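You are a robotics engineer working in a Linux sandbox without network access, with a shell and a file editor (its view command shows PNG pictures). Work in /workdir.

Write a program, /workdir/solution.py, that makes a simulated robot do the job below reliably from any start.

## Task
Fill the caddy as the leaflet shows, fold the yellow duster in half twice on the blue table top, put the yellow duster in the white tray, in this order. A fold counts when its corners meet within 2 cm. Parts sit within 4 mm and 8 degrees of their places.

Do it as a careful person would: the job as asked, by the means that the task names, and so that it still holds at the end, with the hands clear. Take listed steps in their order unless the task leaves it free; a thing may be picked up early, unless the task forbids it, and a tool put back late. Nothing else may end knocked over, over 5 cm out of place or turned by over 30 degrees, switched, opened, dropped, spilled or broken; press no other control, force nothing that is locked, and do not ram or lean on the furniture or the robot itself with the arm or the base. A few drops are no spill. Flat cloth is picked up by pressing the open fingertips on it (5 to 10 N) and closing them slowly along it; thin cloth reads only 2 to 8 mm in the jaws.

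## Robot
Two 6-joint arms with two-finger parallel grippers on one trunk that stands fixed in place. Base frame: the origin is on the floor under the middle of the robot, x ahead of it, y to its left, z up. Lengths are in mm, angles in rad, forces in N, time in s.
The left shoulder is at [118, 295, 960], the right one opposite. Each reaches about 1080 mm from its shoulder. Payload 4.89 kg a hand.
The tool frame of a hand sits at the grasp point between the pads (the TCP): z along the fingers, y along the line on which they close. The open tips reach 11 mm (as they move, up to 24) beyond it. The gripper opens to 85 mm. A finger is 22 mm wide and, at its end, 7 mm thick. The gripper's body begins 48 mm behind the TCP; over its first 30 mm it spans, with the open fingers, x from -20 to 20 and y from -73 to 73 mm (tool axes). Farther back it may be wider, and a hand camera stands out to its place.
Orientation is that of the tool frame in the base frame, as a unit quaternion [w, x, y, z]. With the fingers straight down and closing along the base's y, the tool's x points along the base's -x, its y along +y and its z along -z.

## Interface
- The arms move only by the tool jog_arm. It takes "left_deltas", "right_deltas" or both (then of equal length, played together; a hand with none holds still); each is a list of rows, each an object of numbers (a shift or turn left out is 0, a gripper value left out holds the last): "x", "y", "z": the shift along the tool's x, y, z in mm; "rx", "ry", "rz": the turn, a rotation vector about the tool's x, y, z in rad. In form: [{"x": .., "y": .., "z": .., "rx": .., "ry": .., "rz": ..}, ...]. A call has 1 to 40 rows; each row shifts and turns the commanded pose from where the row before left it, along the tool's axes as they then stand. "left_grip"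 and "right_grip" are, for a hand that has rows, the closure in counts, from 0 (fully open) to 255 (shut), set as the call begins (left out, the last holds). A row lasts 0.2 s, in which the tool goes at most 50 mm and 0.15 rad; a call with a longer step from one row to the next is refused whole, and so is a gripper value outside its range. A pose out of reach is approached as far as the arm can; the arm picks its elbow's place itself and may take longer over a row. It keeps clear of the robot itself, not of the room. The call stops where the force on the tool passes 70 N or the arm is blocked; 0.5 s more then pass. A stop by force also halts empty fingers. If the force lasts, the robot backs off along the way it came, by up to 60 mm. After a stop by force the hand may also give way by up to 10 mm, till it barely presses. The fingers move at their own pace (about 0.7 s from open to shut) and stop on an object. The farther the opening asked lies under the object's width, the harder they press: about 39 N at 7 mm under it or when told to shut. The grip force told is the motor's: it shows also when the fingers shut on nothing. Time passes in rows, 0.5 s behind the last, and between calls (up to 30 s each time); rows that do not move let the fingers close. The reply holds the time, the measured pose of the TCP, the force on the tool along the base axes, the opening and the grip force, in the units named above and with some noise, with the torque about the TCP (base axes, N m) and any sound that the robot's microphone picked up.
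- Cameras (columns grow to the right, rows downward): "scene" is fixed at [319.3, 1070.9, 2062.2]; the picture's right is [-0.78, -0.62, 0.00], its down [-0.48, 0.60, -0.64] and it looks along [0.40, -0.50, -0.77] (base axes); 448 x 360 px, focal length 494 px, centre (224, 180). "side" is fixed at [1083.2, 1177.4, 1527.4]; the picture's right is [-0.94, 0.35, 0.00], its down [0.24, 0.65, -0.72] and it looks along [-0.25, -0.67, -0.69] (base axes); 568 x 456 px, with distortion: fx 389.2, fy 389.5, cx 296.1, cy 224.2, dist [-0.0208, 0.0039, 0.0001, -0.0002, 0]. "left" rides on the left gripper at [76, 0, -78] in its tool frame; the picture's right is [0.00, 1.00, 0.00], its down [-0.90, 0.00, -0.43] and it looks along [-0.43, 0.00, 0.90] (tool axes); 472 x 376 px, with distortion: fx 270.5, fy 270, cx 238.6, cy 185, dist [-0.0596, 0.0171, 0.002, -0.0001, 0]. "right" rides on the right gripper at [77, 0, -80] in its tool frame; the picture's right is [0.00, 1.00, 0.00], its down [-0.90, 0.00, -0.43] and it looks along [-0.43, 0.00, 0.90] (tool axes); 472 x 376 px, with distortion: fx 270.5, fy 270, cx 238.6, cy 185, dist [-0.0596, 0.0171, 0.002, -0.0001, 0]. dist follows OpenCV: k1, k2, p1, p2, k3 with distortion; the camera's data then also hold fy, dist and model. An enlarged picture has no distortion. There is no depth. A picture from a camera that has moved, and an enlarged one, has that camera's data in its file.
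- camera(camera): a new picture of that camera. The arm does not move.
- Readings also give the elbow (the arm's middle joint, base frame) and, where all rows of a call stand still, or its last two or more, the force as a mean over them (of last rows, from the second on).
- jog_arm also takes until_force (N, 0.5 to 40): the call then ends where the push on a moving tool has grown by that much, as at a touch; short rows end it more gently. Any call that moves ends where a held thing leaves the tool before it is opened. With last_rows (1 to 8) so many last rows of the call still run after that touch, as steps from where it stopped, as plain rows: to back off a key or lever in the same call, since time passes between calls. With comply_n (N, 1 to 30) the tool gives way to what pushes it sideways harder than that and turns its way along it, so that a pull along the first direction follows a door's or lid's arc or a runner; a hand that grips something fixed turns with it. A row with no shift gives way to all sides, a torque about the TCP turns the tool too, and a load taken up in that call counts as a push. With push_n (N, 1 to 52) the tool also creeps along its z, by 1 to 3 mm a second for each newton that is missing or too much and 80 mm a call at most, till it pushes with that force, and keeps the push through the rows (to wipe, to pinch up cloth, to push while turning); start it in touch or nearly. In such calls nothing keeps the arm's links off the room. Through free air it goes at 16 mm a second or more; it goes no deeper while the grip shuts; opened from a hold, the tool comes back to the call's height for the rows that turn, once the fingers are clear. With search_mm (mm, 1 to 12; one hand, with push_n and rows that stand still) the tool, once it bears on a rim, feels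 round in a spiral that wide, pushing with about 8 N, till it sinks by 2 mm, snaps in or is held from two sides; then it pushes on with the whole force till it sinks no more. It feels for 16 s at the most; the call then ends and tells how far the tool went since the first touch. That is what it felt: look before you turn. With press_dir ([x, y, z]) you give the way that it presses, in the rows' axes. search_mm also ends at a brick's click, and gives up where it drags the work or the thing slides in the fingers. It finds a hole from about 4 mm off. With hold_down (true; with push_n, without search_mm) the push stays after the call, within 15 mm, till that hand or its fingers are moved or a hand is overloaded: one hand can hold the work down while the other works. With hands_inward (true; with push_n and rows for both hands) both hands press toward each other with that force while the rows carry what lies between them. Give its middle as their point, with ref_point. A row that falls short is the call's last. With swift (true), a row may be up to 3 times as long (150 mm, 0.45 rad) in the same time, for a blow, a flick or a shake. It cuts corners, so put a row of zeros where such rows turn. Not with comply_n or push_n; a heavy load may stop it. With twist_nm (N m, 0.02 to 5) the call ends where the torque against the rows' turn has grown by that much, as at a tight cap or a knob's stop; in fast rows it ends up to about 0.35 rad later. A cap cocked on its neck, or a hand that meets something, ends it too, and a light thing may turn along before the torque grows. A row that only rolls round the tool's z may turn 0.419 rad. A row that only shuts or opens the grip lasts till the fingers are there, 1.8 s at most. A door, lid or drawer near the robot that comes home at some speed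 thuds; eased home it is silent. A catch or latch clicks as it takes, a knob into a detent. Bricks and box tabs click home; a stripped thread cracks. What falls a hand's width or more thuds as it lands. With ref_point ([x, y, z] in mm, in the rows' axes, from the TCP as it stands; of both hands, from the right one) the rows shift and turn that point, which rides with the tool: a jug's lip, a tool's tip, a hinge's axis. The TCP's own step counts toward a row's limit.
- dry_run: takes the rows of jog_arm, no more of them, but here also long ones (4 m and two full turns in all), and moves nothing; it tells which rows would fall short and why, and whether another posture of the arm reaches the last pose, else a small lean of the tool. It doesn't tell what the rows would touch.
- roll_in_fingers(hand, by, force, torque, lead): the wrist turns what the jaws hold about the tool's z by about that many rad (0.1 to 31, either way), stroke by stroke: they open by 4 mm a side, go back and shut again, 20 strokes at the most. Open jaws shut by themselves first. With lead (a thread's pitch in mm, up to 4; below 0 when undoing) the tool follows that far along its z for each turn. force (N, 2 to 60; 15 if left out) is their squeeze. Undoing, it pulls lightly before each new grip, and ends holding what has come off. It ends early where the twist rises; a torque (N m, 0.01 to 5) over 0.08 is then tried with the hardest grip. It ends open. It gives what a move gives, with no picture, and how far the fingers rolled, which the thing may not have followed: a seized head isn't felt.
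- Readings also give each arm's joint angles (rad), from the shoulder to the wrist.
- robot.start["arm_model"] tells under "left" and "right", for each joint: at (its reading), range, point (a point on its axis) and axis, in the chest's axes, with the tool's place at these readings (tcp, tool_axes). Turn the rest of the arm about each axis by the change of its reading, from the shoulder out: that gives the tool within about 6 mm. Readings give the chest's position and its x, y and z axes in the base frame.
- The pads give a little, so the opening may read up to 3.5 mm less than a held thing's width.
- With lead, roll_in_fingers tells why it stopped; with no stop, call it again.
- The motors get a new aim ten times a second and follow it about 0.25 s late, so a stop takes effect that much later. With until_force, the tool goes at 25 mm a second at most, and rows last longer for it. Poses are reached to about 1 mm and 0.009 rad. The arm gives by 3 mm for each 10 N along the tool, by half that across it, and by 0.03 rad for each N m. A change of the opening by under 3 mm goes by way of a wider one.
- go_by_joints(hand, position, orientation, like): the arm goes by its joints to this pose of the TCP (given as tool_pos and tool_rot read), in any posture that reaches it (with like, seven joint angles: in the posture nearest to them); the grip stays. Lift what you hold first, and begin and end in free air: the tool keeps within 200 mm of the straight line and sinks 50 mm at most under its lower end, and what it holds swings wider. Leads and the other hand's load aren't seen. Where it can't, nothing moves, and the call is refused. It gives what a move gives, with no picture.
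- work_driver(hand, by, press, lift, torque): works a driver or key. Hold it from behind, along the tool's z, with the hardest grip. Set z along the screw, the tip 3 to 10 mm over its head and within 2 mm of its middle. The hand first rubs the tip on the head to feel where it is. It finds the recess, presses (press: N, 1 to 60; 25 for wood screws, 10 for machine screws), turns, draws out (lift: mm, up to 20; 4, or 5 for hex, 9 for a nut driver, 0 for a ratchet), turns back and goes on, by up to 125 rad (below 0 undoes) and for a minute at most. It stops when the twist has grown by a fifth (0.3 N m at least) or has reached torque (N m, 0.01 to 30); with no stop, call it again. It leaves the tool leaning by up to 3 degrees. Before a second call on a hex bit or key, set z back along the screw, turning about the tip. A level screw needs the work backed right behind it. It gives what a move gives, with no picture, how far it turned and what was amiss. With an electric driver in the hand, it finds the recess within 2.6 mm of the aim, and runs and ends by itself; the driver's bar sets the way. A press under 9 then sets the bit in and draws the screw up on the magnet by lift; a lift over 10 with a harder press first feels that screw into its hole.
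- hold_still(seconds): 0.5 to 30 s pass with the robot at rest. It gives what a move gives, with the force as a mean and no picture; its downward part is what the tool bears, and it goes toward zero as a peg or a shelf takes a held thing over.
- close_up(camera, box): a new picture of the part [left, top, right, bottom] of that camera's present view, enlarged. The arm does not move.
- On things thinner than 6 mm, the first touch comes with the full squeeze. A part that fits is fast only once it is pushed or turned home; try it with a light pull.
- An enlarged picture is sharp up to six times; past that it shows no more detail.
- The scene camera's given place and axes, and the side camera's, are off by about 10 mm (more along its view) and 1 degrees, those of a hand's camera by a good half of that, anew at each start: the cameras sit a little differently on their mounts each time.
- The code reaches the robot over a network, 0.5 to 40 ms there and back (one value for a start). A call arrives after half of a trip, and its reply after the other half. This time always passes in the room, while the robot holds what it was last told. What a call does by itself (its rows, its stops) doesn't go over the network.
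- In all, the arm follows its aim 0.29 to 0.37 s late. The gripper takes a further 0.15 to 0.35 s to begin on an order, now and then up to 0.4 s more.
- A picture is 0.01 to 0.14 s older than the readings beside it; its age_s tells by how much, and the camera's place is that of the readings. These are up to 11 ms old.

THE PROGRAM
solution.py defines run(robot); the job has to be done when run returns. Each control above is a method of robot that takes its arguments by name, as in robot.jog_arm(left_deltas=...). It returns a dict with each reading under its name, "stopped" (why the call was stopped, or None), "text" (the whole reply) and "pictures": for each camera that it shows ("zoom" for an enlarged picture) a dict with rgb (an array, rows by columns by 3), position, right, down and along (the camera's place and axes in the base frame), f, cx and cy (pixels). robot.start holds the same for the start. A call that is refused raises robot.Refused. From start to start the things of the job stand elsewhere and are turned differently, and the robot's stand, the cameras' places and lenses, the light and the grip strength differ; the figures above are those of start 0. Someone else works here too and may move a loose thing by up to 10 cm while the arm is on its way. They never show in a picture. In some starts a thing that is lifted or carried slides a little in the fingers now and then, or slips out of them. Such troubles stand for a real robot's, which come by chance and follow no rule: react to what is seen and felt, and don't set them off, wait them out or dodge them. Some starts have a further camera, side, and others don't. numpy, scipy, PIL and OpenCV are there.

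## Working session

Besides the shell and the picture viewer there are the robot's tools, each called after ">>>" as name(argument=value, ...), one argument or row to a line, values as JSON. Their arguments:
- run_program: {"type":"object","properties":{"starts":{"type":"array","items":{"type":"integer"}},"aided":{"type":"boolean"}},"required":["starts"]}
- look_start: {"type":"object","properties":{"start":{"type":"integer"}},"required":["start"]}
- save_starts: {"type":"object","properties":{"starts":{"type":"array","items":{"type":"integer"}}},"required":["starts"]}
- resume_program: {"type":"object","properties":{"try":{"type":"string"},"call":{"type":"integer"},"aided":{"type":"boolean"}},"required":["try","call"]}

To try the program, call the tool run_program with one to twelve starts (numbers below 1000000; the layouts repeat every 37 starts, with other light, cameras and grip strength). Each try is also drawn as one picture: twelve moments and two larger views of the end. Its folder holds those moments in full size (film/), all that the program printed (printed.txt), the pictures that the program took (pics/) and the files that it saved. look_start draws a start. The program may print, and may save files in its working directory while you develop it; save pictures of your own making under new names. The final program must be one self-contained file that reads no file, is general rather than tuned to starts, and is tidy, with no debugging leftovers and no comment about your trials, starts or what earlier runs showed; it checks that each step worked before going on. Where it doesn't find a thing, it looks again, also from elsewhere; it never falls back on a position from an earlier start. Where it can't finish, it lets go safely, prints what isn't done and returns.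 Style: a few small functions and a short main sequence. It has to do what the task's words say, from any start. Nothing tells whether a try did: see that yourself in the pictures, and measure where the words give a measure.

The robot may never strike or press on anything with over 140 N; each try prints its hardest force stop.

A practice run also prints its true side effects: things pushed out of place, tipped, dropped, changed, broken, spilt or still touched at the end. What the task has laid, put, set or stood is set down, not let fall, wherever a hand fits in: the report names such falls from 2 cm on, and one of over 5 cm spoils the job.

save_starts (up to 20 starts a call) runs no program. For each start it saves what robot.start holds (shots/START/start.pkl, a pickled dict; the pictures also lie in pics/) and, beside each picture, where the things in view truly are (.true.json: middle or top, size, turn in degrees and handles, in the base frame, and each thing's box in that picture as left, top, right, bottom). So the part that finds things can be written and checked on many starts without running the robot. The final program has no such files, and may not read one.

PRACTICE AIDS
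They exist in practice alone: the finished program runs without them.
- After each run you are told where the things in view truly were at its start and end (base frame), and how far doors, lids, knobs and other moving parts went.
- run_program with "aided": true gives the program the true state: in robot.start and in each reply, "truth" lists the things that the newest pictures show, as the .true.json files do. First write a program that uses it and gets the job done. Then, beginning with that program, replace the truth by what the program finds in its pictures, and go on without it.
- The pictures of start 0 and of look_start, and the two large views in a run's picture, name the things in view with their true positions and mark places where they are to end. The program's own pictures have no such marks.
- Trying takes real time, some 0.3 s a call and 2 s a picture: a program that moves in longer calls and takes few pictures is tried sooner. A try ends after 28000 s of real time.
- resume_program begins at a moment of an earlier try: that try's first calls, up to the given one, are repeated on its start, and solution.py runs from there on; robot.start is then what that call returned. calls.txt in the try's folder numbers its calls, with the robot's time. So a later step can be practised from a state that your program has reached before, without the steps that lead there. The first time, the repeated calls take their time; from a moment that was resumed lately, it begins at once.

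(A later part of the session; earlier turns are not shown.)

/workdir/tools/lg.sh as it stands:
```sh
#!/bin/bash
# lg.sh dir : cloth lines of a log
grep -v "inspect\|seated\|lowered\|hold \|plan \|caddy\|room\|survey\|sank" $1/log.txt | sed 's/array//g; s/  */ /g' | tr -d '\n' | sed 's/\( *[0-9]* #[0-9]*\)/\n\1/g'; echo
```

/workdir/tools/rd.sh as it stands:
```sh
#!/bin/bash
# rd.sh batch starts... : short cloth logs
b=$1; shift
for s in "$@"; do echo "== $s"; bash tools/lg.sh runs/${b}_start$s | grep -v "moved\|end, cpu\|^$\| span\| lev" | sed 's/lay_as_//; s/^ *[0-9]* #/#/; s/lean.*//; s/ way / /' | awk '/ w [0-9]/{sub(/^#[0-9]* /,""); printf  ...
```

>>> run_program(
  starts=[15,7,10,34,20,22,17,6,28,4,18,12],
  aided=true,
)

```text
start 15: the program ran to its end; ended at 557 s after 289 calls; force stops 0; side effects: none; picture: runs/050_start15/film.png
truly, at the start (base frame, mm): cleaner bottle middle [593.0, 442.0, 779.0], turned -50.0 degrees; oil bottle middle [611.0, 381.0, 779.0], turned -110.0 degrees; graphite tube middle [730.0, 525.0, 794.0], turned -90.0 degrees; wheel gauge middle [678.0, 523.0, 766.0], turned 179.0 degrees; grease pot middle [706.0, 424.0, 766.0], turned 86.0 degrees; abrasive block middle [617.0, 504.0, 765.0], turned -155.0 degrees; wheel brush middle [604.0, 748.0, 758.0], turned -70.0 degrees; yellow duster middle [723.0, 195.0, 758.0], its own corners [[765.0, 220.0, 741.0], [810.0, 153.0, 763.0], [641.0, 191.0, 741.0], [654.0, 284.0, 741.0]], 23% lying open; blue table top top [880.0, 250.0, 740.0], turned -90.0 degrees; white tray inside top [815.0, -98.0, 744.0], turned -80.0 degrees; white tray middle [815.0, -98.0, 751.0], turned -80.0 degrees; small parts board middle [765.0, 520.0, 744.0], turned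 -90.0 degrees
truly, at the end (base frame, mm): cleaner bottle middle [652.0, 624.0, 788.0], turned -49.0 degrees; oil bottle middle [620.0, 690.0, 779.0], turned -110.0 degrees; graphite tube middle [730.0, 525.0, 794.0], turned -90.0 degrees; wheel gauge middle [678.0, 523.0, 766.0], turned 179.0 degrees; grease pot middle [731.0, 691.0, 757.0], turned 86.0 degrees; abrasive block middle [617.0, 504.0, 765.0], turned -155.0 degrees; wheel brush middle [604.0, 748.0, 758.0], turned -70.0 degrees; yellow duster middle [811.0, 247.0, 747.0], its own corners [[731.0, 248.0, 745.0], [696.0, 108.0, 747.0], [718.0, 330.0, 753.0], [902.0, 388.0, 741.0]], 48% lying open; blue table top top [880.0, 250.0, 740.0], turned -90.0 degrees; white tray inside top [815.0, -98.0, 744.0], turned -80.0 degrees; green t-shirt middle [1049.0, 220.0, 775.0], its own corners (two of the hem, then the upper outer ends) [[968.0, 225.0, 742.0], [1044.0, 243.0, 741.0], [1065.0, 122.0, 741.0], [988.0, 293.0, 743.0]], the middle of its top edge [1141.0, 168.0, 742.0], 17% lying open

start 7: the program ran to its end; ended at 527 s after 267 calls; force stops 0; side effects: none; picture: runs/050_start7/film.png
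truly, at the start (base frame, mm): cleaner bottle middle [730.0, 492.0, 788.0], turned -90.0 degrees; oil bottle middle [720.0, 360.0, 788.0], turned -25.0 degrees; graphite tube middle [730.0, 425.0, 794.0], turned -90.0 degrees; wheel gauge middle [587.0, 400.0, 751.0], turned 139.0 degrees; grease pot middle [815.0, 203.0, 757.0], turned 7.0 degrees; abrasive block middle [730.0, 200.0, 756.0], turned -85.0 degrees; wheel brush middle [661.0, 404.0, 767.0], turned -16.0 degrees; yellow duster middle [723.0, 95.0, 758.0], its own corners [[765.0, 120.0, 741.0], [810.0, 53.0, 763.0], [641.0, 91.0, 741.0], [654.0, 184.0, 741.0]], 23% lying open; blue table top top [880.0, 150.0, 740.0], turned -90.0 degrees; white tray inside top [770.0, -251.0, 744.0], turned -94.0 degrees; small parts board middle [765.0, 420.0, 744.0], turned -90.0 degrees; white tray middle [770.0, -251.0, 751.0], turned -94.0 degrees; track care caddy middle [848.0, 420.0, 760.0], turned -90.0 degrees
truly, at the end (base frame, mm): cleaner bottle middle [730.0, 492.0, 788.0], turned -90.0 degrees; oil bottle middle [720.0, 360.0, 788.0], turned -25.0 degrees; graphite tube middle [730.0, 425.0, 794.0], turned -90.0 degrees; wheel gauge middle [587.0, 400.0, 751.0], turned 139.0 degrees; grease pot middle [620.0, 588.0, 757.0], turned 7.0 degrees; abrasive block middle [678.0, 589.0, 756.0], turned -86.0 degrees; wheel brush middle [661.0, 404.0, 767.0], turned -16.0 degrees; yellow duster middle [766.0, 161.0, 747.0], its own corners [[918.0, 289.0, 744.0], [827.0, 157.0, 741.0], [590.0, 15.0, 757.0], [833.0, 208.0, 741.0]], 42% lying open; blue table top top [880.0, 150.0, 740.0], turned -90.0 degrees; white tray inside top [770.0, -251.0, 744.0], turned -94.0 degrees; track care caddy middle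 [848.0, 420.0, 760.0], turned -90.0 degrees; green t-shirt middle [1049.0, 120.0, 775.0], its own corners (two of the hem, then the upper outer ends) [[968.0, 125.0, 742.0], [1044.0, 143.0, 741.0], [1065.0, 22.0, 741.0], [988.0, 193.0, 743.0]], the middle of its top edge [1141.0, 68.0, 742.0], 17% lying open

start 10: the program ran to its end; ended at 548 s after 272 calls; force stops 0; side effects: none; picture: runs/050_start10/film.png
truly, at the start (base frame, mm): cleaner bottle middle [730.0, 592.0, 788.0], turned -90.0 degrees; oil bottle middle [680.0, 435.0, 788.0], turned -23.0 degrees; graphite tube middle [730.0, 525.0, 794.0], turned -90.0 degrees; wheel gauge middle [650.0, 600.0, 766.0], turned -90.0 degrees; grease pot middle [743.0, 311.0, 757.0], turned -134.0 degrees; abrasive block middle [614.0, 362.0, 756.0], turned 76.0 degrees; wheel brush middle [617.0, 460.0, 767.0], turned 89.0 degrees; yellow duster middle [723.0, 195.0, 758.0], its own corners [[765.0, 220.0, 741.0], [810.0, 153.0, 763.0], [641.0, 191.0, 741.0], [654.0, 284.0, 741.0]], 23% lying open; blue table top top [880.0, 250.0, 740.0], turned -90.0 degrees; white tray inside top [829.0, -156.0, 744.0], turned -83.0 degrees
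truly, at the end (base frame, mm): cleaner bottle middle [730.0, 592.0, 788.0], turned -90.0 degrees; oil bottle middle [620.0, 690.0, 779.0], turned -23.0 degrees; graphite tube middle [730.0, 525.0, 794.0], turned -90.0 degrees; wheel gauge middle [650.0, 600.0, 766.0], turned -90.0 degrees; grease pot middle [674.0, 689.0, 757.0], turned -134.0 degrees; abrasive block middle [732.0, 691.0, 756.0], turned 76.0 degrees; wheel brush middle [617.0, 460.0, 767.0], turned 89.0 degrees; yellow duster middle [692.0, 221.0, 742.0], its own corners [[603.0, 56.0, 745.0], [605.0, 60.0, 744.0], [629.0, 396.0, 741.0], [622.0, 387.0, 741.0]], 51% lying open; blue table top top [880.0, 250.0, 740.0], turned -90.0 degrees; white tray inside top [829.0, -156.0, 744.0], turned -83.0 degrees

start 34: the program ran to its end; ended at 569 s after 292 calls; force stops 0; side effects: none; picture: runs/050_start34/film.png
truly, at the start (base frame, mm): cleaner bottle middle [730.0, 492.0, 788.0], turned -90.0 degrees; oil bottle middle [802.0, 193.0, 779.0], turned -23.0 degrees; graphite tube middle [730.0, 425.0, 794.0], turned -90.0 degrees; wheel gauge middle [738.0, 249.0, 757.0], turned -38.0 degrees; grease pot middle [746.0, 364.0, 766.0], turned 69.0 degrees; abrasive block middle [645.0, 411.0, 765.0], turned -15.0 degrees; wheel brush middle [676.0, 233.0, 758.0], turned 60.0 degrees; yellow duster middle [723.0, 95.0, 758.0], its own corners [[765.0, 120.0, 741.0], [810.0, 53.0, 763.0], [641.0, 91.0, 741.0], [654.0, 184.0, 741.0]], 23% lying open; blue table top top [880.0, 150.0, 740.0], turned -90.0 degrees; white tray inside top [803.0, -287.0, 744.0], turned -82.0 degrees; small parts board middle [765.0, 420.0, 744.0], turned -90.0 degrees; track care caddy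 middle [848.0, 420.0, 760.0], turned -90.0 degrees
truly, at the end (base frame, mm): cleaner bottle middle [730.0, 492.0, 788.0], turned -90.0 degrees; oil bottle middle [619.0, 589.0, 779.0], turned -24.0 degrees; graphite tube middle [730.0, 425.0, 794.0], turned -90.0 degrees; wheel gauge middle [728.0, 588.0, 757.0], turned -37.0 degrees; grease pot middle [746.0, 364.0, 766.0], turned 69.0 degrees; abrasive block middle [645.0, 411.0, 765.0], turned -15.0 degrees; wheel brush middle [675.0, 589.0, 758.0], turned 60.0 degrees; yellow duster middle [783.0, 144.0, 751.0], its own corners [[753.0, 137.0, 764.0], [946.0, 268.0, 741.0], [794.0, 147.0, 741.0], [645.0, 34.0, 755.0]], 42% lying open; blue table top top [880.0, 150.0, 740.0], turned -90.0 degrees; white tray inside top [803.0, -287.0, 744.0], turned -82.0 degrees; green t-shirt middle [1049.0, 120.0, 775.0], its own corners (two of the hem, then the upper outer ends) [[968.0, 125.0, 742.0], [1044.0, 143.0, 741.0], [1065.0, 22.0, 741.0], [988.0, 193.0, 743.0]], the middle of its top edge [1141.0, 67.0, 742.0], 18% lying open

start 20: the program ran to its end; ended at 594 s after 307 calls; force stops 0; side effects: none; picture: runs/050_start20/film.png
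truly, at the start (base frame, mm): cleaner bottle middle [780.0, 592.0, 788.0], turned -90.0 degrees; oil bottle middle [666.0, 479.0, 788.0], turned 108.0 degrees; graphite tube middle [780.0, 525.0, 794.0], turned -90.0 degrees; wheel gauge middle [772.0, 483.0, 766.0], turned -57.0 degrees; grease pot middle [669.0, 350.0, 757.0], turned 162.0 degrees; abrasive block middle [748.0, 412.0, 765.0], turned -179.0 degrees; wheel brush middle [815.0, 450.0, 767.0], turned 92.0 degrees; yellow duster middle [773.0, 195.0, 758.0], its own corners [[815.0, 220.0, 741.0], [860.0, 153.0, 763.0], [691.0, 191.0, 741.0], [704.0, 284.0, 741.0]], 23% lying open; blue table top top [930.0, 250.0, 740.0], turned -90.0 degrees; white tray inside top [854.0, -81.0, 744.0], turned -119.0 degrees; white tray middle [854.0, -81.0, 751.0], turned -119.0 degrees; track rubber middle [390.0, 870.0, 760.0], turned 15.0 degrees; small parts board middle [815.0, 520.0, 744.0], turned -90.0 degrees
truly, at the end (base frame, mm): cleaner bottle middle [780.0, 592.0, 788.0], turned -90.0 degrees; oil bottle middle [666.0, 479.0, 788.0], turned 108.0 degrees; graphite tube middle [780.0, 525.0, 794.0], turned -90.0 degrees; wheel gauge middle [772.0, 483.0, 766.0], turned -58.0 degrees; grease pot middle [778.0, 687.0, 757.0], turned 162.0 degrees; abrasive block middle [718.0, 689.0, 756.0], turned -177.0 degrees; wheel brush middle [666.0, 687.0, 758.0], turned 92.0 degrees; yellow duster middle [865.0, -82.0, 748.0], its own corners [[834.0, 23.0, 755.0], [844.0, 25.0, 745.0], [842.0, 28.0, 746.0], [844.0, 28.0, 746.0]], 27% lying open; blue table top top [930.0, 250.0, 740.0], turned -90.0 degrees; white tray inside top [861.0, -85.0, 744.0], turned -121.0 degrees; white tray middle [861.0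, -85.0, 751.0], turned -121.0 degrees

start 22: the program ran to its end; ended at 555 s after 296 calls; force stops 0; side effects: none; picture: runs/050_start22/film.png
truly, at the start (base frame, mm): cleaner bottle middle [830.0, 542.0, 788.0], turned -90.0 degrees; oil bottle middle [724.0, 366.0, 788.0], turned -9.0 degrees; graphite tube middle [830.0, 475.0, 794.0], turned -90.0 degrees; wheel gauge middle [871.0, 392.0, 766.0], turned -2.0 degrees; grease pot middle [730.0, 429.0, 766.0], turned -8.0 degrees; abrasive block middle [959.0, 297.0, 756.0], turned -47.0 degrees; wheel brush middle [787.0, 475.0, 767.0], turned -90.0 degrees; yellow duster middle [823.0, 145.0, 758.0], its own corners [[865.0, 170.0, 741.0], [910.0, 103.0, 763.0], [741.0, 141.0, 741.0], [754.0, 234.0, 741.0]], 23% lying open; blue table top top [980.0, 200.0, 740.0], turned -90.0 degrees; white tray inside top [906.0, -172.0, 744.0], turned -87.0 degrees; small parts board middle [865.0, 470.0, 744.0], turned -90.0 degrees
truly, at the end (base frame, mm): cleaner bottle middle [830.0, 542.0, 788.0], turned -90.0 degrees; oil bottle middle [721.0, 642.0, 779.0], turned -9.0 degrees; graphite tube middle [830.0, 475.0, 794.0], turned -90.0 degrees; wheel gauge middle [772.0, 639.0, 757.0], turned -2.0 degrees; grease pot middle [730.0, 429.0, 766.0], turned -8.0 degrees; abrasive block middle [829.0, 641.0, 756.0], turned -47.0 degrees; wheel brush middle [787.0, 475.0, 767.0], turned -90.0 degrees; yellow duster middle [862.0, 160.0, 742.0], its own corners [[1017.0, 329.0, 758.0], [696.0, 317.0, 741.0], [708.0, -17.0, 741.0], [1022.0, 11.0, 749.0]], 92% lying open; blue table top top [980.0, 200.0, 740.0], turned -90.0 degrees; white tray inside top [906.0, -172.0, 744.0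], turned -87.0 degrees

start 17: the program ran to its end; ended at 241 s after 138 calls; force stops 0; side effects: duster on the floor; picture: runs/050_start17/film.png
truly, at the start (base frame, mm): cleaner bottle middle [726.0, -237.0, 788.0], turned -160.0 degrees; oil bottle middle [655.0, -151.0, 752.0], turned 45.0 degrees; graphite tube middle [817.0, -215.0, 794.0], turned -135.0 degrees; wheel gauge middle [822.0, -261.0, 766.0], turned 83.0 degrees; grease pot middle [761.0, -304.0, 766.0], turned 12.0 degrees; abrasive block middle [614.0, -270.0, 756.0], turned 98.0 degrees; wheel brush middle [725.0, -129.0, 764.0], turned 136.0 degrees; yellow duster middle [579.0, -444.0, 758.0], its own corners [[626.0, -456.0, 741.0], [610.0, -535.0, 763.0], [518.0, -388.0, 741.0], [592.0, -332.0, 741.0]], 23% lying open; blue table top top [729.0, -516.0, 740.0], turned -135.0 degrees; white tray inside top [361.0, -677.0, 744.0], turned -129.0 degrees; white tray middle [361.0, -677.0, 751.0], turned -129.0 degrees
truly, at the end (base frame, mm): cleaner bottle middle [669.0, -812.0, 779.0], turned -160.0 degrees; oil bottle middle [655.0, -151.0, 752.0], turned 45.0 degrees; graphite tube middle [817.0, -215.0, 794.0], turned -135.0 degrees; wheel gauge middle [822.0, -261.0, 766.0], turned 83.0 degrees; grease pot middle [628.0, -855.0, 757.0], turned 12.0 degrees; abrasive block middle [586.0, -898.0, 756.0], turned 98.0 degrees; wheel brush middle [725.0, -129.0, 764.0], turned 136.0 degrees; yellow duster middle [528.0, -291.0, 9.0], its own corners [[731.0, -228.0, 3.0], [525.0, -340.0, 1.0], [412.0, -339.0, 1.0], [588.0, -158.0, 9.0]], 43% lying open; blue table top top [729.0, -516.0, 740.0], turned -135.0 degrees; white tray inside top [361.0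, -677.0, 744.0], turned -129.0 degrees; track care caddy middle [897.0, -302.0, 760.0], turned -135.0 degrees; small parts board middle [838.0, -244.0, 744.0], turned -135.0 degrees; caddy leaflet middle [1077.0, -414.0, 873.0], turned -139.0 degrees

start 6: the program ran to its end; ended at 572 s after 300 calls; force stops 0; side effects: duster on the floor; picture: runs/050_start6/film.png
truly, at the start (base frame, mm): cleaner bottle middle [900.0, -203.0, 788.0], turned -135.0 degrees; oil bottle middle [791.0, -444.0, 779.0], turned 134.0 degrees; graphite tube middle [852.0, -251.0, 794.0], turned -135.0 degrees; wheel gauge middle [679.0, -229.0, 751.0], turned -119.0 degrees; grease pot middle [821.0, -313.0, 766.0], turned 53.0 degrees; abrasive block middle [791.0, -185.0, 765.0], turned -135.0 degrees; wheel brush middle [755.0, -232.0, 767.0], turned 135.0 degrees; yellow duster middle [614.0, -480.0, 758.0], its own corners [[661.0, -491.0, 741.0], [646.0, -570.0, 763.0], [553.0, -424.0, 741.0], [628.0, -368.0, 741.0]], 23% lying open; blue table top top [764.0, -551.0, 740.0], turned -135.0 degrees; white tray inside top [416.0, -746.0, 744.0], turned -168.0 degrees; white tray middle [416.0, -746.0, 751.0], turned -168.0 degrees; model shunter middle [633.0, 654.0, 794.0], turned -45.0 degrees; open wagon middle [763.0, 524.0, 785.0], turned -45.0 degrees
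truly, at the end (base frame, mm): cleaner bottle middle [899.0, -203.0, 788.0], turned -135.0 degrees; oil bottle middle [709.0, -849.0, 779.0], turned 134.0 degrees; graphite tube middle [852.0, -251.0, 794.0], turned -135.0 degrees; wheel gauge middle [664.0, -891.0, 751.0], turned -119.0 degrees; grease pot middle [821.0, -313.0, 766.0], turned 53.0 degrees; abrasive block middle [791.0, -185.0, 765.0], turned -135.0 degrees; wheel brush middle [755.0, -232.0, 767.0], turned 135.0 degrees; yellow duster middle [593.0, -233.0, 13.0], its own corners [[612.0, -371.0, 3.0], [470.0, -317.0, 7.0], [593.0, -126.0, 1.0], [750.0, -159.0, 6.0]], 37% lying open; blue table top top [764.0, -551.0, 740.0], turned -135.0 degrees; white tray inside top [416.0, -746.0, 744.0], turned -168.0 degrees; track care caddy middle [932.0, -338.0, 760.0], turned -135.0 degrees; small parts board middle [873.0, -279.0, 744.0], turned -135.0 degrees; caddy leaflet middle [1097.0, -441.0, 873.0], turned -138.0 degrees; model shunter middle [633.0, 654.0, 794.0], turned -45.0 degrees

start 28: the program ran to its end; ended at 535 s after 268 calls; force stops 0; side effects: none; picture: runs/050_start28/film.png
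truly, at the start (base frame, mm): cleaner bottle middle [899.0, -133.0, 788.0], turned -135.0 degrees; oil bottle middle [721.0, -155.0, 788.0], turned -78.0 degrees; graphite tube middle [852.0, -180.0, 794.0], turned -135.0 degrees; wheel gauge middle [659.0, -189.0, 757.0], turned 5.0 degrees; grease pot middle [822.0, -239.0, 766.0], turned 89.0 degrees; abrasive block middle [791.0, -114.0, 765.0], turned -135.0 degrees; wheel brush middle [763.0, -298.0, 748.0], turned 154.0 degrees; yellow duster middle [614.0, -409.0, 758.0], its own corners [[661.0, -421.0, 741.0], [646.0, -499.0, 763.0], [553.0, -353.0, 741.0], [628.0, -297.0, 741.0]], 23% lying open; blue table top top [764.0, -481.0, 740.0], turned -135.0 degrees; white tray inside top [435.0, -663.0, 744.0], turned -148.0 degrees; white tray middle [435.0, -663.0, 751.0], turned -148.0 degrees
truly, at the end (base frame, mm): cleaner bottle middle [900.0, -133.0, 788.0], turned -135.0 degrees; oil bottle middle [705.0, -777.0, 779.0], turned -78.0 degrees; graphite tube middle [852.0, -180.0, 794.0], turned -135.0 degrees; wheel gauge middle [665.0, -820.0, 757.0], turned 4.0 degrees; grease pot middle [823.0, -239.0, 766.0], turned 89.0 degrees; abrasive block middle [791.0, -114.0, 765.0], turned -135.0 degrees; wheel brush middle [619.0, -863.0, 748.0], turned 155.0 degrees; yellow duster middle [613.0, -364.0, 745.0], its own corners [[601.0, -251.0, 743.0], [602.0, -251.0, 741.0], [668.0, -263.0, 746.0], [597.0, -255.0, 745.0]], 29% lying open; blue table top top [764.0, -481.0, 740.0], turned -135.0 degrees; white tray inside top [435.0, -663.0, 744.0], turned -148.0 degrees

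start 4: the program ran to its end; ended at 565 s after 284 calls; force stops 0; side effects: none; picture: runs/050_start4/film.png
truly, at the start (base frame, mm): cleaner bottle middle [829.0, -203.0, 788.0], turned -135.0 degrees; oil bottle middle [666.0, -340.0, 779.0], turned -28.0 degrees; graphite tube middle [781.0, -251.0, 794.0], turned -135.0 degrees; wheel gauge middle [689.0, -267.0, 766.0], turned 101.0 degrees; grease pot middle [731.0, -324.0, 766.0], turned 30.0 degrees; abrasive block middle [690.0, -208.0, 765.0], turned -123.0 degrees; wheel brush middle [586.0, -367.0, 758.0], turned 179.0 degrees; yellow duster middle [544.0, -480.0, 758.0], its own corners [[591.0, -491.0, 741.0], [575.0, -570.0, 763.0], [487.0, -424.0, 741.0], [556.0, -366.0, 741.0]], 23% lying open; blue table top top [693.0, -551.0, 740.0], turned -135.0 degrees; white tray inside top [307.0, -776.0, 744.0], turned -153.0 degrees; white tray middle [307.0, -776.0, 751.0], turned -153.0 degrees; green t-shirt middle [791.0, -692.0, 775.0], its own corners (two of the hem, then the upper outer ends) [[738.0, -632.0, 742.0], [804.0, -672.0, 741.0], [734.0, -773.0, 741.0], [800.0, -597.0, 743.0]], the middle of its top edge [820.0, -794.0, 742.0], 18% lying open; track rubber middle [749.0, 269.0, 760.0], turned -30.0 degrees
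truly, at the end (base frame, mm): cleaner bottle middle [829.0, -203.0, 788.0], turned -135.0 degrees; oil bottle middle [636.0, -850.0, 779.0], turned -28.0 degrees; graphite tube middle [781.0, -251.0, 794.0], turned -135.0 degrees; wheel gauge middle [689.0, -271.0, 766.0], turned 101.0 degrees; grease pot middle [552.0, -934.0, 757.0], turned 30.0 degrees; abrasive block middle [713.0, -228.0, 759.0], turned -138.0 degrees; wheel brush middle [511.0, -976.0, 758.0], turned 179.0 degrees; yellow duster middle [307.0, -778.0, 749.0], its own corners [[416.0, -819.0, 746.0], [404.0, -800.0, 757.0], [410.0, -802.0, 754.0], [417.0, -814.0, 746.0]], 26% lying open; blue table top top [693.0, -551.0, 740.0], turned -135.0 degrees; white tray inside top [307.0, -776.0, 744.0], turned -153.0 degrees; white tray middle [307.0, -776.0, 751.0], turned -153.0 degrees

start 18: the program ran to its end; ended at 562 s after 276 calls; force stops 0; side effects: none; picture: runs/050_start18/film.png
truly, at the start (base frame, mm): cleaner bottle middle [829.0, -203.0, 788.0], turned -135.0 degrees; oil bottle middle [633.0, -399.0, 779.0], turned -160.0 degrees; graphite tube middle [781.0, -251.0, 794.0], turned -135.0 degrees; wheel gauge middle [674.0, -150.0, 757.0], turned -48.0 degrees; grease pot middle [589.0, -281.0, 757.0], turned 141.0 degrees; abrasive block middle [733.0, -302.0, 765.0], turned -92.0 degrees; wheel brush middle [838.0, -21.0, 758.0], turned -156.0 degrees; yellow duster middle [543.0, -480.0, 758.0], its own corners [[591.0, -491.0, 741.0], [575.0, -570.0, 763.0], [483.0, -424.0, 741.0], [557.0, -368.0, 741.0]], 23% lying open; blue table top top [693.0, -551.0, 740.0], turned -135.0 degrees; white tray inside top [362.0, -810.0, 744.0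], turned -107.0 degrees; white tray middle [362.0, -810.0, 751.0], turned -107.0 degrees; small parts board middle [803.0, -279.0, 744.0], turned -135.0 degrees
truly, at the end (base frame, mm): cleaner bottle middle [829.0, -203.0, 788.0], turned -135.0 degrees; oil bottle middle [636.0, -849.0, 779.0], turned -160.0 degrees; graphite tube middle [781.0, -251.0, 794.0], turned -135.0 degrees; wheel gauge middle [674.0, -150.0, 757.0], turned -48.0 degrees; grease pot middle [593.0, -890.0, 757.0], turned 141.0 degrees; abrasive block middle [733.0, -302.0, 765.0], turned -92.0 degrees; wheel brush middle [838.0, -21.0, 758.0], turned -156.0 degrees; yellow duster middle [529.0, -443.0, 742.0], its own corners [[586.0, -265.0, 742.0], [367.0, -510.0, 757.0], [356.0, -512.0, 741.0], [587.0, -269.0, 741.0]], 51% lying open; blue table top top [693.0, -551.0, 740.0], turned -135.0 degrees; white tray inside top [362.0, -810.0, 744.0], turned -107.0 degrees

start 12: the program ran to its end; ended at 528 s after 264 calls; force stops 0; side effects: none; picture: runs/050_start12/film.png
truly, at the start (base frame, mm): cleaner bottle middle [829.0, -203.0, 788.0], turned -135.0 degrees; oil bottle middle [613.0, -336.0, 779.0], turned -123.0 degrees; graphite tube middle [781.0, -251.0, 794.0], turned -135.0 degrees; wheel gauge middle [709.0, -254.0, 766.0], turned 164.0 degrees; grease pot middle [671.0, -184.0, 763.0], turned -140.0 degrees; abrasive block middle [685.0, -370.0, 750.0], turned 168.0 degrees; wheel brush middle [541.0, -330.0, 758.0], turned 31.0 degrees; yellow duster middle [543.0, -480.0, 758.0], its own corners [[591.0, -491.0, 741.0], [575.0, -570.0, 763.0], [483.0, -424.0, 741.0], [557.0, -368.0, 741.0]], 23% lying open; blue table top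 top [693.0, -551.0, 740.0], turned -135.0 degrees; white tray inside top [419.0, -744.0, 744.0], turned -127.0 degrees; white tray middle [419.0, -744.0, 751.0], turned -127.0 degrees; green t-shirt middle [791.0, -692.0, 775.0], its own corners (two of the hem, then the upper outer ends) [[738.0, -632.0, 742.0], [804.0, -672.0, 741.0], [734.0, -773.0, 741.0], [800.0, -597.0, 743.0]], the middle of its top edge [820.0, -794.0, 742.0], 18% lying open
truly, at the end (base frame, mm): cleaner bottle middle [829.0, -203.0, 788.0], turned -135.0 degrees; oil bottle middle [638.0, -848.0, 779.0], turned -123.0 degrees; graphite tube middle [781.0, -251.0, 794.0], turned -135.0 degrees; wheel gauge middle [709.0, -254.0, 766.0], turned 164.0 degrees; grease pot middle [671.0, -184.0, 763.0], turned -140.0 degrees; abrasive block middle [566.0, -655.0, 756.0], turned 28.0 degrees; wheel brush middle [593.0, -892.0, 758.0], turned 31.0 degrees; yellow duster middle [574.0, -473.0, 743.0], its own corners [[806.0, -474.0, 755.0], [575.0, -241.0, 741.0], [339.0, -481.0, 743.0], [537.0, -658.0, 750.0]], 93% lying open; blue table top top [693.0, -551.0, 740.0], turned -135.0 degrees; white tray inside top [419.0, -744.0, 744.0], turned -127.0 degrees; green t-shirt middle [791.0, -692.0, 775.0], its own corners (two of the hem, then the upper outer ends) [[738.0, -632.0, 742.0], [804.0, -672.0, 741.0], [734.0, -773.0, 741.0], [800.0, -597.0, 743.0]], the middle of its top edge [820.0, -794.0, 742.0], 18% lying open
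```

```bash
cd /workdir; bash tools/rd.sh 050 15 7 10 34 20 22 | grep -v -e pat_corners -e "slide [lr]" -e "dry run" | cut -c1-190
```

```text
== 15
#43 stop: stopped in row 14 (left hand): the held thing left the tool; the commanded pose is now the measured one
#54 variant 4 gently False tilt -0.75
#61 SEE 0.24 [167. 216.] [127 144 195 243] cuts [23 1 0 53] rag 53 [-115,-31,2 -70,-98,24 -239,-60,2 -226,33,2]
#62 triangle lr [-226,20 -78,-92] [19,111 -267,-175]  w 2.5/34 1.7/34
#82 SEE 0.48 [230. 432.] [432 230 432 230] cuts [ 9 6 144 155] rag 154 TRI [-280,104,3 -269,-190,11 -261,105,5 41,111,9]
#83 sheet lr [-276,76 -259,-177] [55,98 55,-162]  w 1.9/34 1.8/34
#104 SEE 0.80 [270. 345.] [268 329 267 313] cuts [ 2 2 17 2] rag 23 [60,100,19 52,-140,10 -269,-83,2 -255,119,10] [316 240 326 203]
#105 sheet lr [-254,-126 11,-149] [55,109 55,-173]  w 10.0/35 2.0/34
#127 SEE 0.77 [262. 335.] [257 314 260 336] cuts [ 5 3 2 14] rag 13 [-201,-218,2 16,-199,4 0,118,5 -198,108,8] [326 218 317 198]
#128 sheet lr [-194,95 -187,-195] [55,109 55,-173]  w 2.5/34 2.5/34
#148 SEE 0.94 [322. 335.] [329 307 332 301] cuts [1 6 6 5] rag 17 [13,-194,4 -282,-181,2 -278,150,2 42,113,10] [308 295 331 322]
#149 sheet lr [-268,128 -271,-157] [55,109 55,-173]  w 2.5/35 2.6/35
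#169 SEE 1.01 [334. 336.] [330 325 332 334] cuts [ 3 1 7 13] rag 13 [-288,-209,2 30,-196,17 28,131,16 -286,117,9] [326 319 327 314]
#196 SEE 1.02 [335. 336.] [330 326 333 333] cuts [3 0 0 9] rag 8 F0 [-289,-209,2 33,-198,16 37,133,10 -289,122,5] [331 322 331 326]
#197 fold lr [-127,105 -123,-178] [-125,113 -125,-177]  w 2.5/13 2.5/10
#219 SEE 0.51 [166. 338.] [162 333 166 335] cuts [3 2 1 3] rag 3 F1 [-274,-205,4 -274,-204,2 -277,134,2 -274,124,7] GAPS 2 11
#220 fold lr [-135,-34 -253,-34] [-125,29 -125,-93]  w 3.0/35 4.1/34
#239 SEE 0.26 [171. 173.] [171 163 167 174] cuts [5 4 0 8] rag 7 F2 [-269,-117,9 -272,-109,15 -275,-121,15 -258,-123,20] SPREAD 20
#242 tray [-66,-348,22] corners in it [[-158, 264], [-160, 272], [-165, 261], [-148, 256]]
#243 put_in_tray l [-127,-33] [-56,-403]  w 2.8/34
#252 pinched [-261,-116,8 -263,-107,15 -266,-120,15 -248,-122,18] SPREAD 21 tips [-127,-33,14] w2.8 long [ 1 3 7 -11]
#254 at rim [-182,-170,8 -175,-166,15 -187,-166,16 -185,-184,17] SPREAD 20 tips [-85,-255,75] w2.8 long [ 1 4 6 -12]
#256 over [-167,-275,10 -164,-271,16 -172,-271,19 -170,-287,17] SPREAD 17 tips [-62,-369,51] w2.8 long [ 1 4 6 -11]
#258 laid [-162,-285,10 -159,-281,16 -167,-281,19 -164,-297,18] SPREAD 16 tips [-55,-403,18] w2.8 long [ 1 4 6 -11]
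#268 SEE 0.26 [171. 172.] [164 169 170 172] cuts [7 1 5 4] rag 6 F2 [-162,-285,10 -159,-280,16 -167,-281,19 -165,-297,17] SPREAD 18
#271 tray [-66,-348,22] corners in it [[-83, 79], [-79, 84], [-87, 84], [-88, 68]]
#272 fetch l [-142,-296] [33,125]  w 2.0/34
#289 SEE 0.49 [214. 355.] [366 259 258 136] cuts [36 34 2 1] rag 36 [-149,-3,6 -184,-143,8 -162,79,14 22,137,2]
== 7
#47 variant 1 gently True tilt -0.75
#54 SEE 0.24 [167. 216.] [128 142 195 244] cuts [24 1 0 54] rag 54 [-116,-28,2 -71,-95,24 -240,-57,2 -228,35,2]
#55 triangle lr [-226,20 -77,-91] [19,107 -267,-179]  w 2.1/33 2.3/32
#75 SEE 0.47 [314. 319.] [319 314 319 314] cuts [ 4 220 15 8] rag 220 TRI [-280,109,3 -261,-191,25 -266,118,4 33,114,14]
#76 sheet lr [-275,78 -255,-184] [55,94 55,-166]  w 3.5/7 2.3/33
#97 SEE 0.45 [222. 428.] [222 428 222 428] cuts [ 11 156 149 6] rag 155 TRI [13,93,26 61,-183,6 73,109,22 -225,138,25]
#98 sheet lr [75,81 52,-168] [55,94 55,-166]  w 2.2/32 2.8/32
#120 SEE 0.87 [327. 335.] [294 275 328 334] cuts [15 2 7 12] rag 30 [-234,-230,6 40,-169,12 14,123,2 -311,84,14] [323 281 293 328]
#121 sheet lr [-19,112 -300,81] [55,105 55,-177]  w 2.1/33 2.0/32
#142 SEE 1.01 [333. 334.] [326 330 332 331] cuts [4 4 4 9] rag 8 F0 [-275,-207,2 -287,125,2 32,136,15 51,-187,13] [327 332 319 324]
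#169 SEE 1.01 [332. 335.] [326 330 332 331] cuts [3 4 2 7] rag 6 F0 [-275,-208,2 -289,126,2 34,141,8 54,-191,2] [329 334 323 333]
#170 fold lr [-126,107 -111,-177] [-125,110 -125,-182]  w 2.5/10 2.4/14
#193 SEE 0.50 [166. 335.] [162 333 164 332] cuts [2 1 1 3] rag 3 F1 [-273,-202,8 -272,129,4 -276,129,2 -274,-205,7] GAPS 3 4
#194 fold lr [-251,-39 -134,-39] [-125,24 -125,-96]  w 4.2/32 6.2/4
#217 SEE 0.25 [166. 172.] [163 166 165 168] cuts [ 1 3 11 4] rag 11 F2 [-266,61,7 -257,62,4 -275,50,2 -279,50,10] SPREAD 25
#220 tray [-110,-400,22] corners in it [[-451, -184], [-452, -175], [-439, -193], [-439, -197]]
#221 put_in_tray l [-130,-30] [-113,-456]  w 3.1/32
#230 pinched [-251,57,7 -250,59,4 -267,48,2 -270,48,10] SPREAD 23 tips [-131,-30,12] w3.1 long [-8 -9 7 10]
#232 at rim [-9,-231,5 -7,-233,3 -17,-215,2 -17,-211,10] SPREAD 25 tips [-105,-305,76] w3.1 long [ -8 -10 7 11]
#234 over [-19,-326,11 -21,-325,7 -31,-312,6 -30,-309,14] SPREAD 20 tips [-112,-422,49] w3.1 long [-8 -7 6 9]
#236 laid [-17,-342,12 -19,-339,7 -28,-327,6 -27,-324,15] SPREAD 21 tips [-113,-457,21] w3.1 long [-9 -6 6 9]
#246 SEE 0.27 [172. 179.] [178 172 170 164] cuts [ 1 12 9 0] rag 11 [-17,-342,11 -19,-339,7 -28,-327,6 -27,-324,14] SPREAD 21
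#249 tray [-112,-400,22] corners in it [[-64, 92], [-66, 90], [-78, 80], [-81, 80]]
#250 fetch l [-37,-349] [33,121]  w 2.2/32
#267 SEE 0.41 [178. 417.] [417 178 417 178] cuts [115 26 80 2] rag 115 [37,141,5 -54,9,2 -291,-133,18 -48,60,2]
== 10
#55 variant 3 gently True tilt -0.75
#62 SEE 0.24 [167. 216.] [127 144 194 243] cuts [24 2 0 52] rag 52 [-116,-29,1 -71,-96,23 -240,-58,1 -227,35,1]
#63 triangle lr [-226,19 -77,-93] [19,111 -267,-175]  w 2.9/5 2.0/19
#83 SEE 0.49 [238. 430.] [430 238 430 238] cuts [ 4 6 147 153] rag 152 TRI [-279,117,2 -257,-194,16 -258,131,5 38,102,1]
#84 sheet lr [-275,86 -250,-183] [55,98 55,-162]  w 2.4/19 8.6/19
#105 SEE 0.83 [290. 334.] [274 335 291 295] cuts [ 1 8 17 2] rag 34 [63,111,28 74,-124,1 -262,-116,1 -238,122,18] [301 237 336 240]
#106 sheet lr [-237,-143 12,-143] [55,109 55,-173]  w 3.6/20 1.7/19
#128 SEE 0.80 [279. 335.] [308 277 337 268] cuts [24 0 12 7] rag 24 [-234,-210,2 -28,-160,43 9,117,3 -228,120,1] [330 216 282 237]
#129 sheet lr [-220,102 -223,-189] [55,109 55,-173]  w 2.3/19 2.3/19
#149 SEE 1.00 [334. 334.] [327 327 332 332] cuts [3 4 8 9] rag 8 F0 [32,-190,16 -286,-196,1 -291,139,1 24,127,17] [317 318 335 316]
#176 SEE 1.01 [334. 338.] [329 328 331 331] cuts [3 4 3 9] rag 8 F0 [44,-193,11 -286,-196,1 -290,139,1 34,134,15] [326 330 335 324]
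#177 fold lr [-129,115 -121,-169] [-125,113 -125,-177] 
#190 !! the fingers took [11.2, 3.1] mm of the duster
#200 SEE 0.91 [303. 343.] [302 329 298 329] cuts [ 3 2 2 10] rag 9 [29,-195,11 -272,-192,1 -269,143,1 19,135,15] [330 301 335 288]
#201 sheet lr [-261,117 -257,-167] [55,109 55,-173]  w 2.2/19 2.7/20
#221 SEE 1.03 [336. 337.] [331 332 336 333] cuts [ 1 16 3 5] rag 16 [-268,-224,1 45,-189,22 36,135,13 -290,111,1] [336 316 323 327]
#248 SEE 1.03 [337. 338.] [330 333 337 332] cuts [1 5 3 5] rag 6 F0 [-268,-224,1 57,-196,9 43,135,6 -290,112,1] [337 326 331 334]
#249 fold lr [-121,101 -103,-186] [-125,115 -125,-179]  w 2.6/20 2.6/20
#272 SEE 0.51 [168. 340.] [330 167 337 162] cuts [ 1 8 10 1] rag 10 F1 [-278,-193,5 -276,-189,4 -252,147,1 -259,138,1] GAPS 4 11
== 34
#55 variant 2 gently False tilt -0.45
#62 SEE 0.24 [167. 216.] [129 142 194 244] cuts [24 1 1 53] rag 53 [-114,-29,2 -69,-96,24 -238,-57,2 -225,36,2]
#63 triangle lr [-226,20 -77,-93] [19,111 -267,-175]  w 2.2/24 2.0/24
#83 SEE 0.48 [233. 432.] [432 233 432 233] cuts [ 9 8 145 154] rag 153 TRI [-279,109,2 -265,-192,14 -259,119,5 44,109,2]
#84 sheet lr [-276,77 -258,-180] [55,98 55,-162]  w 2.2/25 2.6/24
#105 SEE 0.74 [261. 336.] [258 336 253 287] cuts [ 4 3 14 4] rag 38 [59,92,22 48,-130,20 -260,-140,2 -253,101,17] [312 222 309 242]
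#106 sheet lr [-247,-131 -6,-144] [55,109 55,-173]  w 4.9/4 2.6/25
#127 SEE 0.75 [259. 334.] [315 246 334 259] cuts [ 9 1 11 6] rag 10 [-220,-201,2 -5,-203,20 -20,111,5 -192,124,2] [327 216 315 173]
#128 sheet lr [-186,107 -209,-180] [55,109 55,-173]  w 2.5/25 2.4/25
#148 SEE 1.00 [335. 335.] [333 327 322 334] cuts [8 1 3 5] rag 8 F0 [38,-194,17 -285,-189,2 -285,143,2 29,122,20] [316 323 332 315]
#175 SEE 1.01 [333. 335.] [332 329 327 334] cuts [5 1 0 6] rag 5 F0 [42,-197,10 -289,-190,2 -285,143,2 40,128,14] [325 331 333 326]
#176 fold lr [-126,114 -124,-171] [-125,114 -125,-178]  w 2.2/5 2.0/25
#199 SEE 0.51 [166. 335.] [333 165 333 162] cuts [1 1 3 2] rag 3 F1 [-276,-200,2 -273,-192,4 -273,138,10 -277,133,2] GAPS 8 10
#200 fold lr [-254,-31 -136,-30] [-125,29 -125,-93] 
#212 !! the fingers took [4.3, 2.1] mm of the duster
#222 SEE 0.48 [167. 322.] [316 162 320 162] cuts [1 1 4 3] rag 3 [-275,-191,2 -274,-180,5 -267,135,12 -271,129,2] GAPS 11 12
#223 fold lr [-251,-29 -135,-31] [-125,28 -125,-92]  w 4.5/24 3.2/24
#242 SEE 0.26 [167. 172.] [168 164 171 164] cuts [1 3 4 1] rag 3 F2 [-274,51,7 -262,49,10 -260,50,2 -272,49,4] SPREAD 14
#245 tray [-80,-436,22] corners in it [[-127, 508], [-115, 505], [-113, 505], [-125, 506]]
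#246 put_in_tray l [-119,-26] [-72,-491]  w 3.7/25
#255 pinched [-255,56,7 -241,53,10 -241,54,2 -253,53,4] SPREAD 15 tips [-119,-27,14] w3.7 long [ 7 -6 -6 6]
#257 at rim [-22,-231,7 -24,-246,11 -21,-244,2 -23,-234,4] SPREAD 15 tips [-94,-342,75] w3.2 long [ 8 -7 -5 5]
#259 over [-1,-333,17 -5,-347,17 0,-342,6 -3,-337,15] SPREAD 14 tips [-77,-459,50] w3.2 long [ 6 -7 -3 3]
#261 laid [-1,-351,18 -4,-365,18 1,-359,6 -2,-355,15] SPREAD 14 tips [-73,-491,22] w3.2 long [ 6 -6 -2 2]
#271 SEE 0.26 [172. 173.] [164 168 171 165] cuts [5 9 2 3] rag 9 F2 [0,-348,17 -2,-363,17 2,-357,6 -1,-353,14] SPREAD 15
#274 tray [-79,-437,22] corners in it [[-76, 91], [-61, 87], [-67, 92], [-71, 89]]
#275 fetch l [-18,-375] [33,125]  w 2.5/21
#292 SEE 0.44 [170. 368.] [407 198 272 129] cuts [19 31 19 9] rag 30 [-126,-12,25 67,119,2 -85,-2,2 -234,-114,16]
== 20
#55 variant 5 gently True tilt -0.45
#62 SEE 0.24 [168. 217.] [129 145 196 244] cuts [24 1 0 55] rag 54 [-115,-28,2 -70,-95,24 -239,-57,2 -226,36,2]
#63 triangle lr [-226,19 -76,-94] [19,119 -267,-167]  w 2.2/38 1.9/39
#83 SEE 0.48 [313. 314.] [314 313 314 313] cuts [ 3 212 19 8] rag 211 TRI [-282,121,2 -263,-177,25 -262,129,5 33,112,12]
#84 sheet lr [-279,89 -256,-171] [-25,106 -25,-154]  w 2.1/38 2.3/39
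#114 SEE 0.80 [273. 337.] [270 339 272 295] cuts [ 2 2 18 3] rag 33 [60,112,19 53,-114,2 -280,-80,2 -255,123,16] [315 227 335 205]
#115 sheet lr [-11,-139 -260,-125] [-25,117 -25,-165]  w 2.0/38 2.0/39
#145 SEE 0.78 [261. 339.] [335 255 327 254] cuts [ 4 5 2 17] rag 17 [-213,162,15 -29,147,2 -40,-178,2 -219,-149,17] [311 185 326 182]
#146 sheet lr [-200,141 -219,-139] [-25,117 -25,-165]  w 2.4/39 2.2/39
#175 SEE 0.99 [332. 336.] [320 339 332 319] cuts [10 5 6 5] rag 11 [50,119,7 -283,134,2 -296,-197,2 8,-201,10] [323 333 331 304]
#202 SEE 0.99 [332. 337.] [321 339 332 320] cuts [10 5 6 5] rag 11 F0 [51,121,3 -283,134,2 -296,-197,2 9,-202,10] [326 334 331 305]
#203 fold lr [16,-40 -268,-33] [-125,121 -125,-169]  w 2.0/37 2.8/7
#225 SEE 0.51 [168. 337.] [159 335 167 331] cuts [1 1 3 6] rag 6 F1 [-273,141,9 -277,-190,4 -277,-191,2 -274,142,2] GAPS 2 7
#226 fold lr [-136,-27 -253,-24] [-125,36 -125,-84] 
#241 !! the fingers took [2.3, 4.0] mm of the duster
#251 SEE 0.46 [167. 310.] [307 165 307 159] cuts [1 1 7 2] rag 6 [-270,128,10 -275,-179,4 -276,-181,2 -270,129,2] GAPS 3 8
#252 fold lr [-135,-29 -251,-25] [-125,36 -125,-84]  w 3.2/38 4.5/38
#275 SEE 0.26 [169. 171.] [168 166 171 168] cuts [3 1 5 4] rag 5 F2 [-263,-106,11 -254,-103,2 -255,-107,3 -261,-104,2] SPREAD 13
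#278 tray [-68,-335,22] corners in it [[-285, 94], [-279, 101], [-278, 98], [-285, 97]]
#279 put_in_tray l [-115,-26] [-97,-382]  w 3.1/38
#288 pinched [-246,-110,11 -244,-106,2 -245,-110,3 -250,-107,2] SPREAD 10 tips [-113,-24,14] w3.1 long [ 0 -2 -1 4]
#290 at rim [-30,-128,11 -25,-131,2 -28,-128,3 -22,-125,2] SPREAD 12 tips [-17,-253,77] w2.7 long [-2 -2 -1 5]
#292 over [-97,-216,16 -86,-214,6 -89,-212,7 -86,-211,7] SPREAD 15 tips [-80,-354,53] w2.7 long [-6 1 1 4]
#294 laid [-97,-225,16 -86,-224,6 -89,-221,7 -86,-220,7] SPREAD 15 tips [-97,-383,18] w2.7 long [-6 1 2 4]
#304 SEE 0.26 [169. 172.] [169 169 173 163] cuts [1 1 8 7] rag 7 F2 [-96,-225,16 -86,-223,6 -88,-220,7 -86,-220,7] SPREAD 14
#307 tray [-71,-333,22] corners in it [[78, 78], [85, 70], [87, 73], [88, 72]]
== 22
#55 variant 0 gently False tilt -0.75
#62 SEE 0.24 [169. 216.] [131 148 192 241] cuts [27 1 1 51] rag 50 [-115,-31,2 -70,-98,24 -239,-60,2 -226,33,2]
#63 triangle lr [-226,20 -75,-94] [19,111 -267,-175]  w 2.3/20 2.0/20
#83 SEE 0.50 [316. 321.] [321 316 321 316] cuts [ 2 215 17 10] rag 214 TRI [-283,112,2 -270,-190,16 -265,114,5 40,106,3]
#84 sheet lr [-280,83 -261,-179] [-25,98 -25,-162]  w 3.0/4 2.4/20
#114 SEE 0.79 [272. 339.] [274 345 271 276] cuts [ 2 6 15 4] rag 43 [73,101,15 68,-134,2 -258,-94,2 -246,111,17] [319 235 328 206]
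#115 sheet lr [-10,-145 -239,-137] [-25,109 -25,-173]  w 3.3/20 10.7/20
#146 SEE 0.67 [270. 317.] [269 322 279 218] cuts [13 1 23 0] rag 39 [-212,-14,4 -43,136,2 28,-165,2 -170,-192,17] [183 226 309 200]
#147 sheet lr [3,138 -193,13] [-25,109 -25,-173]  w 2.5/20 2.4/20
#177 SEE 0.82 [277. 332.] [271 331 277 316] cuts [1 6 4 9] rag 9 [33,-189,12 34,40,16 -269,55,7 -282,-162,2] [316 229 304 217]
#178 sheet lr [6,-171 -264,-152] [-25,109 -25,-173]  w 2.2/21 2.6/20
#209 SEE 0.99 [330. 333.] [332 327 319 331] cuts [3 8 5 7] rag 8 [12,141,2 -286,131,2 -285,-194,2 31,-183,2] [325 298 325 316]
#236 SEE 1.00 [332. 333.] [334 328 321 331] cuts [ 3 13 7 5] rag 13 [15,143,2 -284,136,2 -285,-194,2 28,-175,2] [318 299 330 314]
#237 sheet lr [-272,116 -272,-168] [-25,109 -25,-173]  w 2.4/21 2.3/21
#266 SEE 0.97 [329. 340.] [334 329 329 301] cuts [ 1 6 3 10] rag 10 [-294,129,14 19,127,19 6,-202,16 -274,-190,15] [320 313 329 280]
#267 sheet lr [-284,108 -277,-176] [-25,109 -25,-173]  w 2.1/21 3.2/6
#296 SEE 0.95 [336. 337.] [302 328 303 333] cuts [4 0 1 8] rag 31 [37,128,19 -284,116,2 -272,-218,2 42,-190,10] [318 322 334 315]
```

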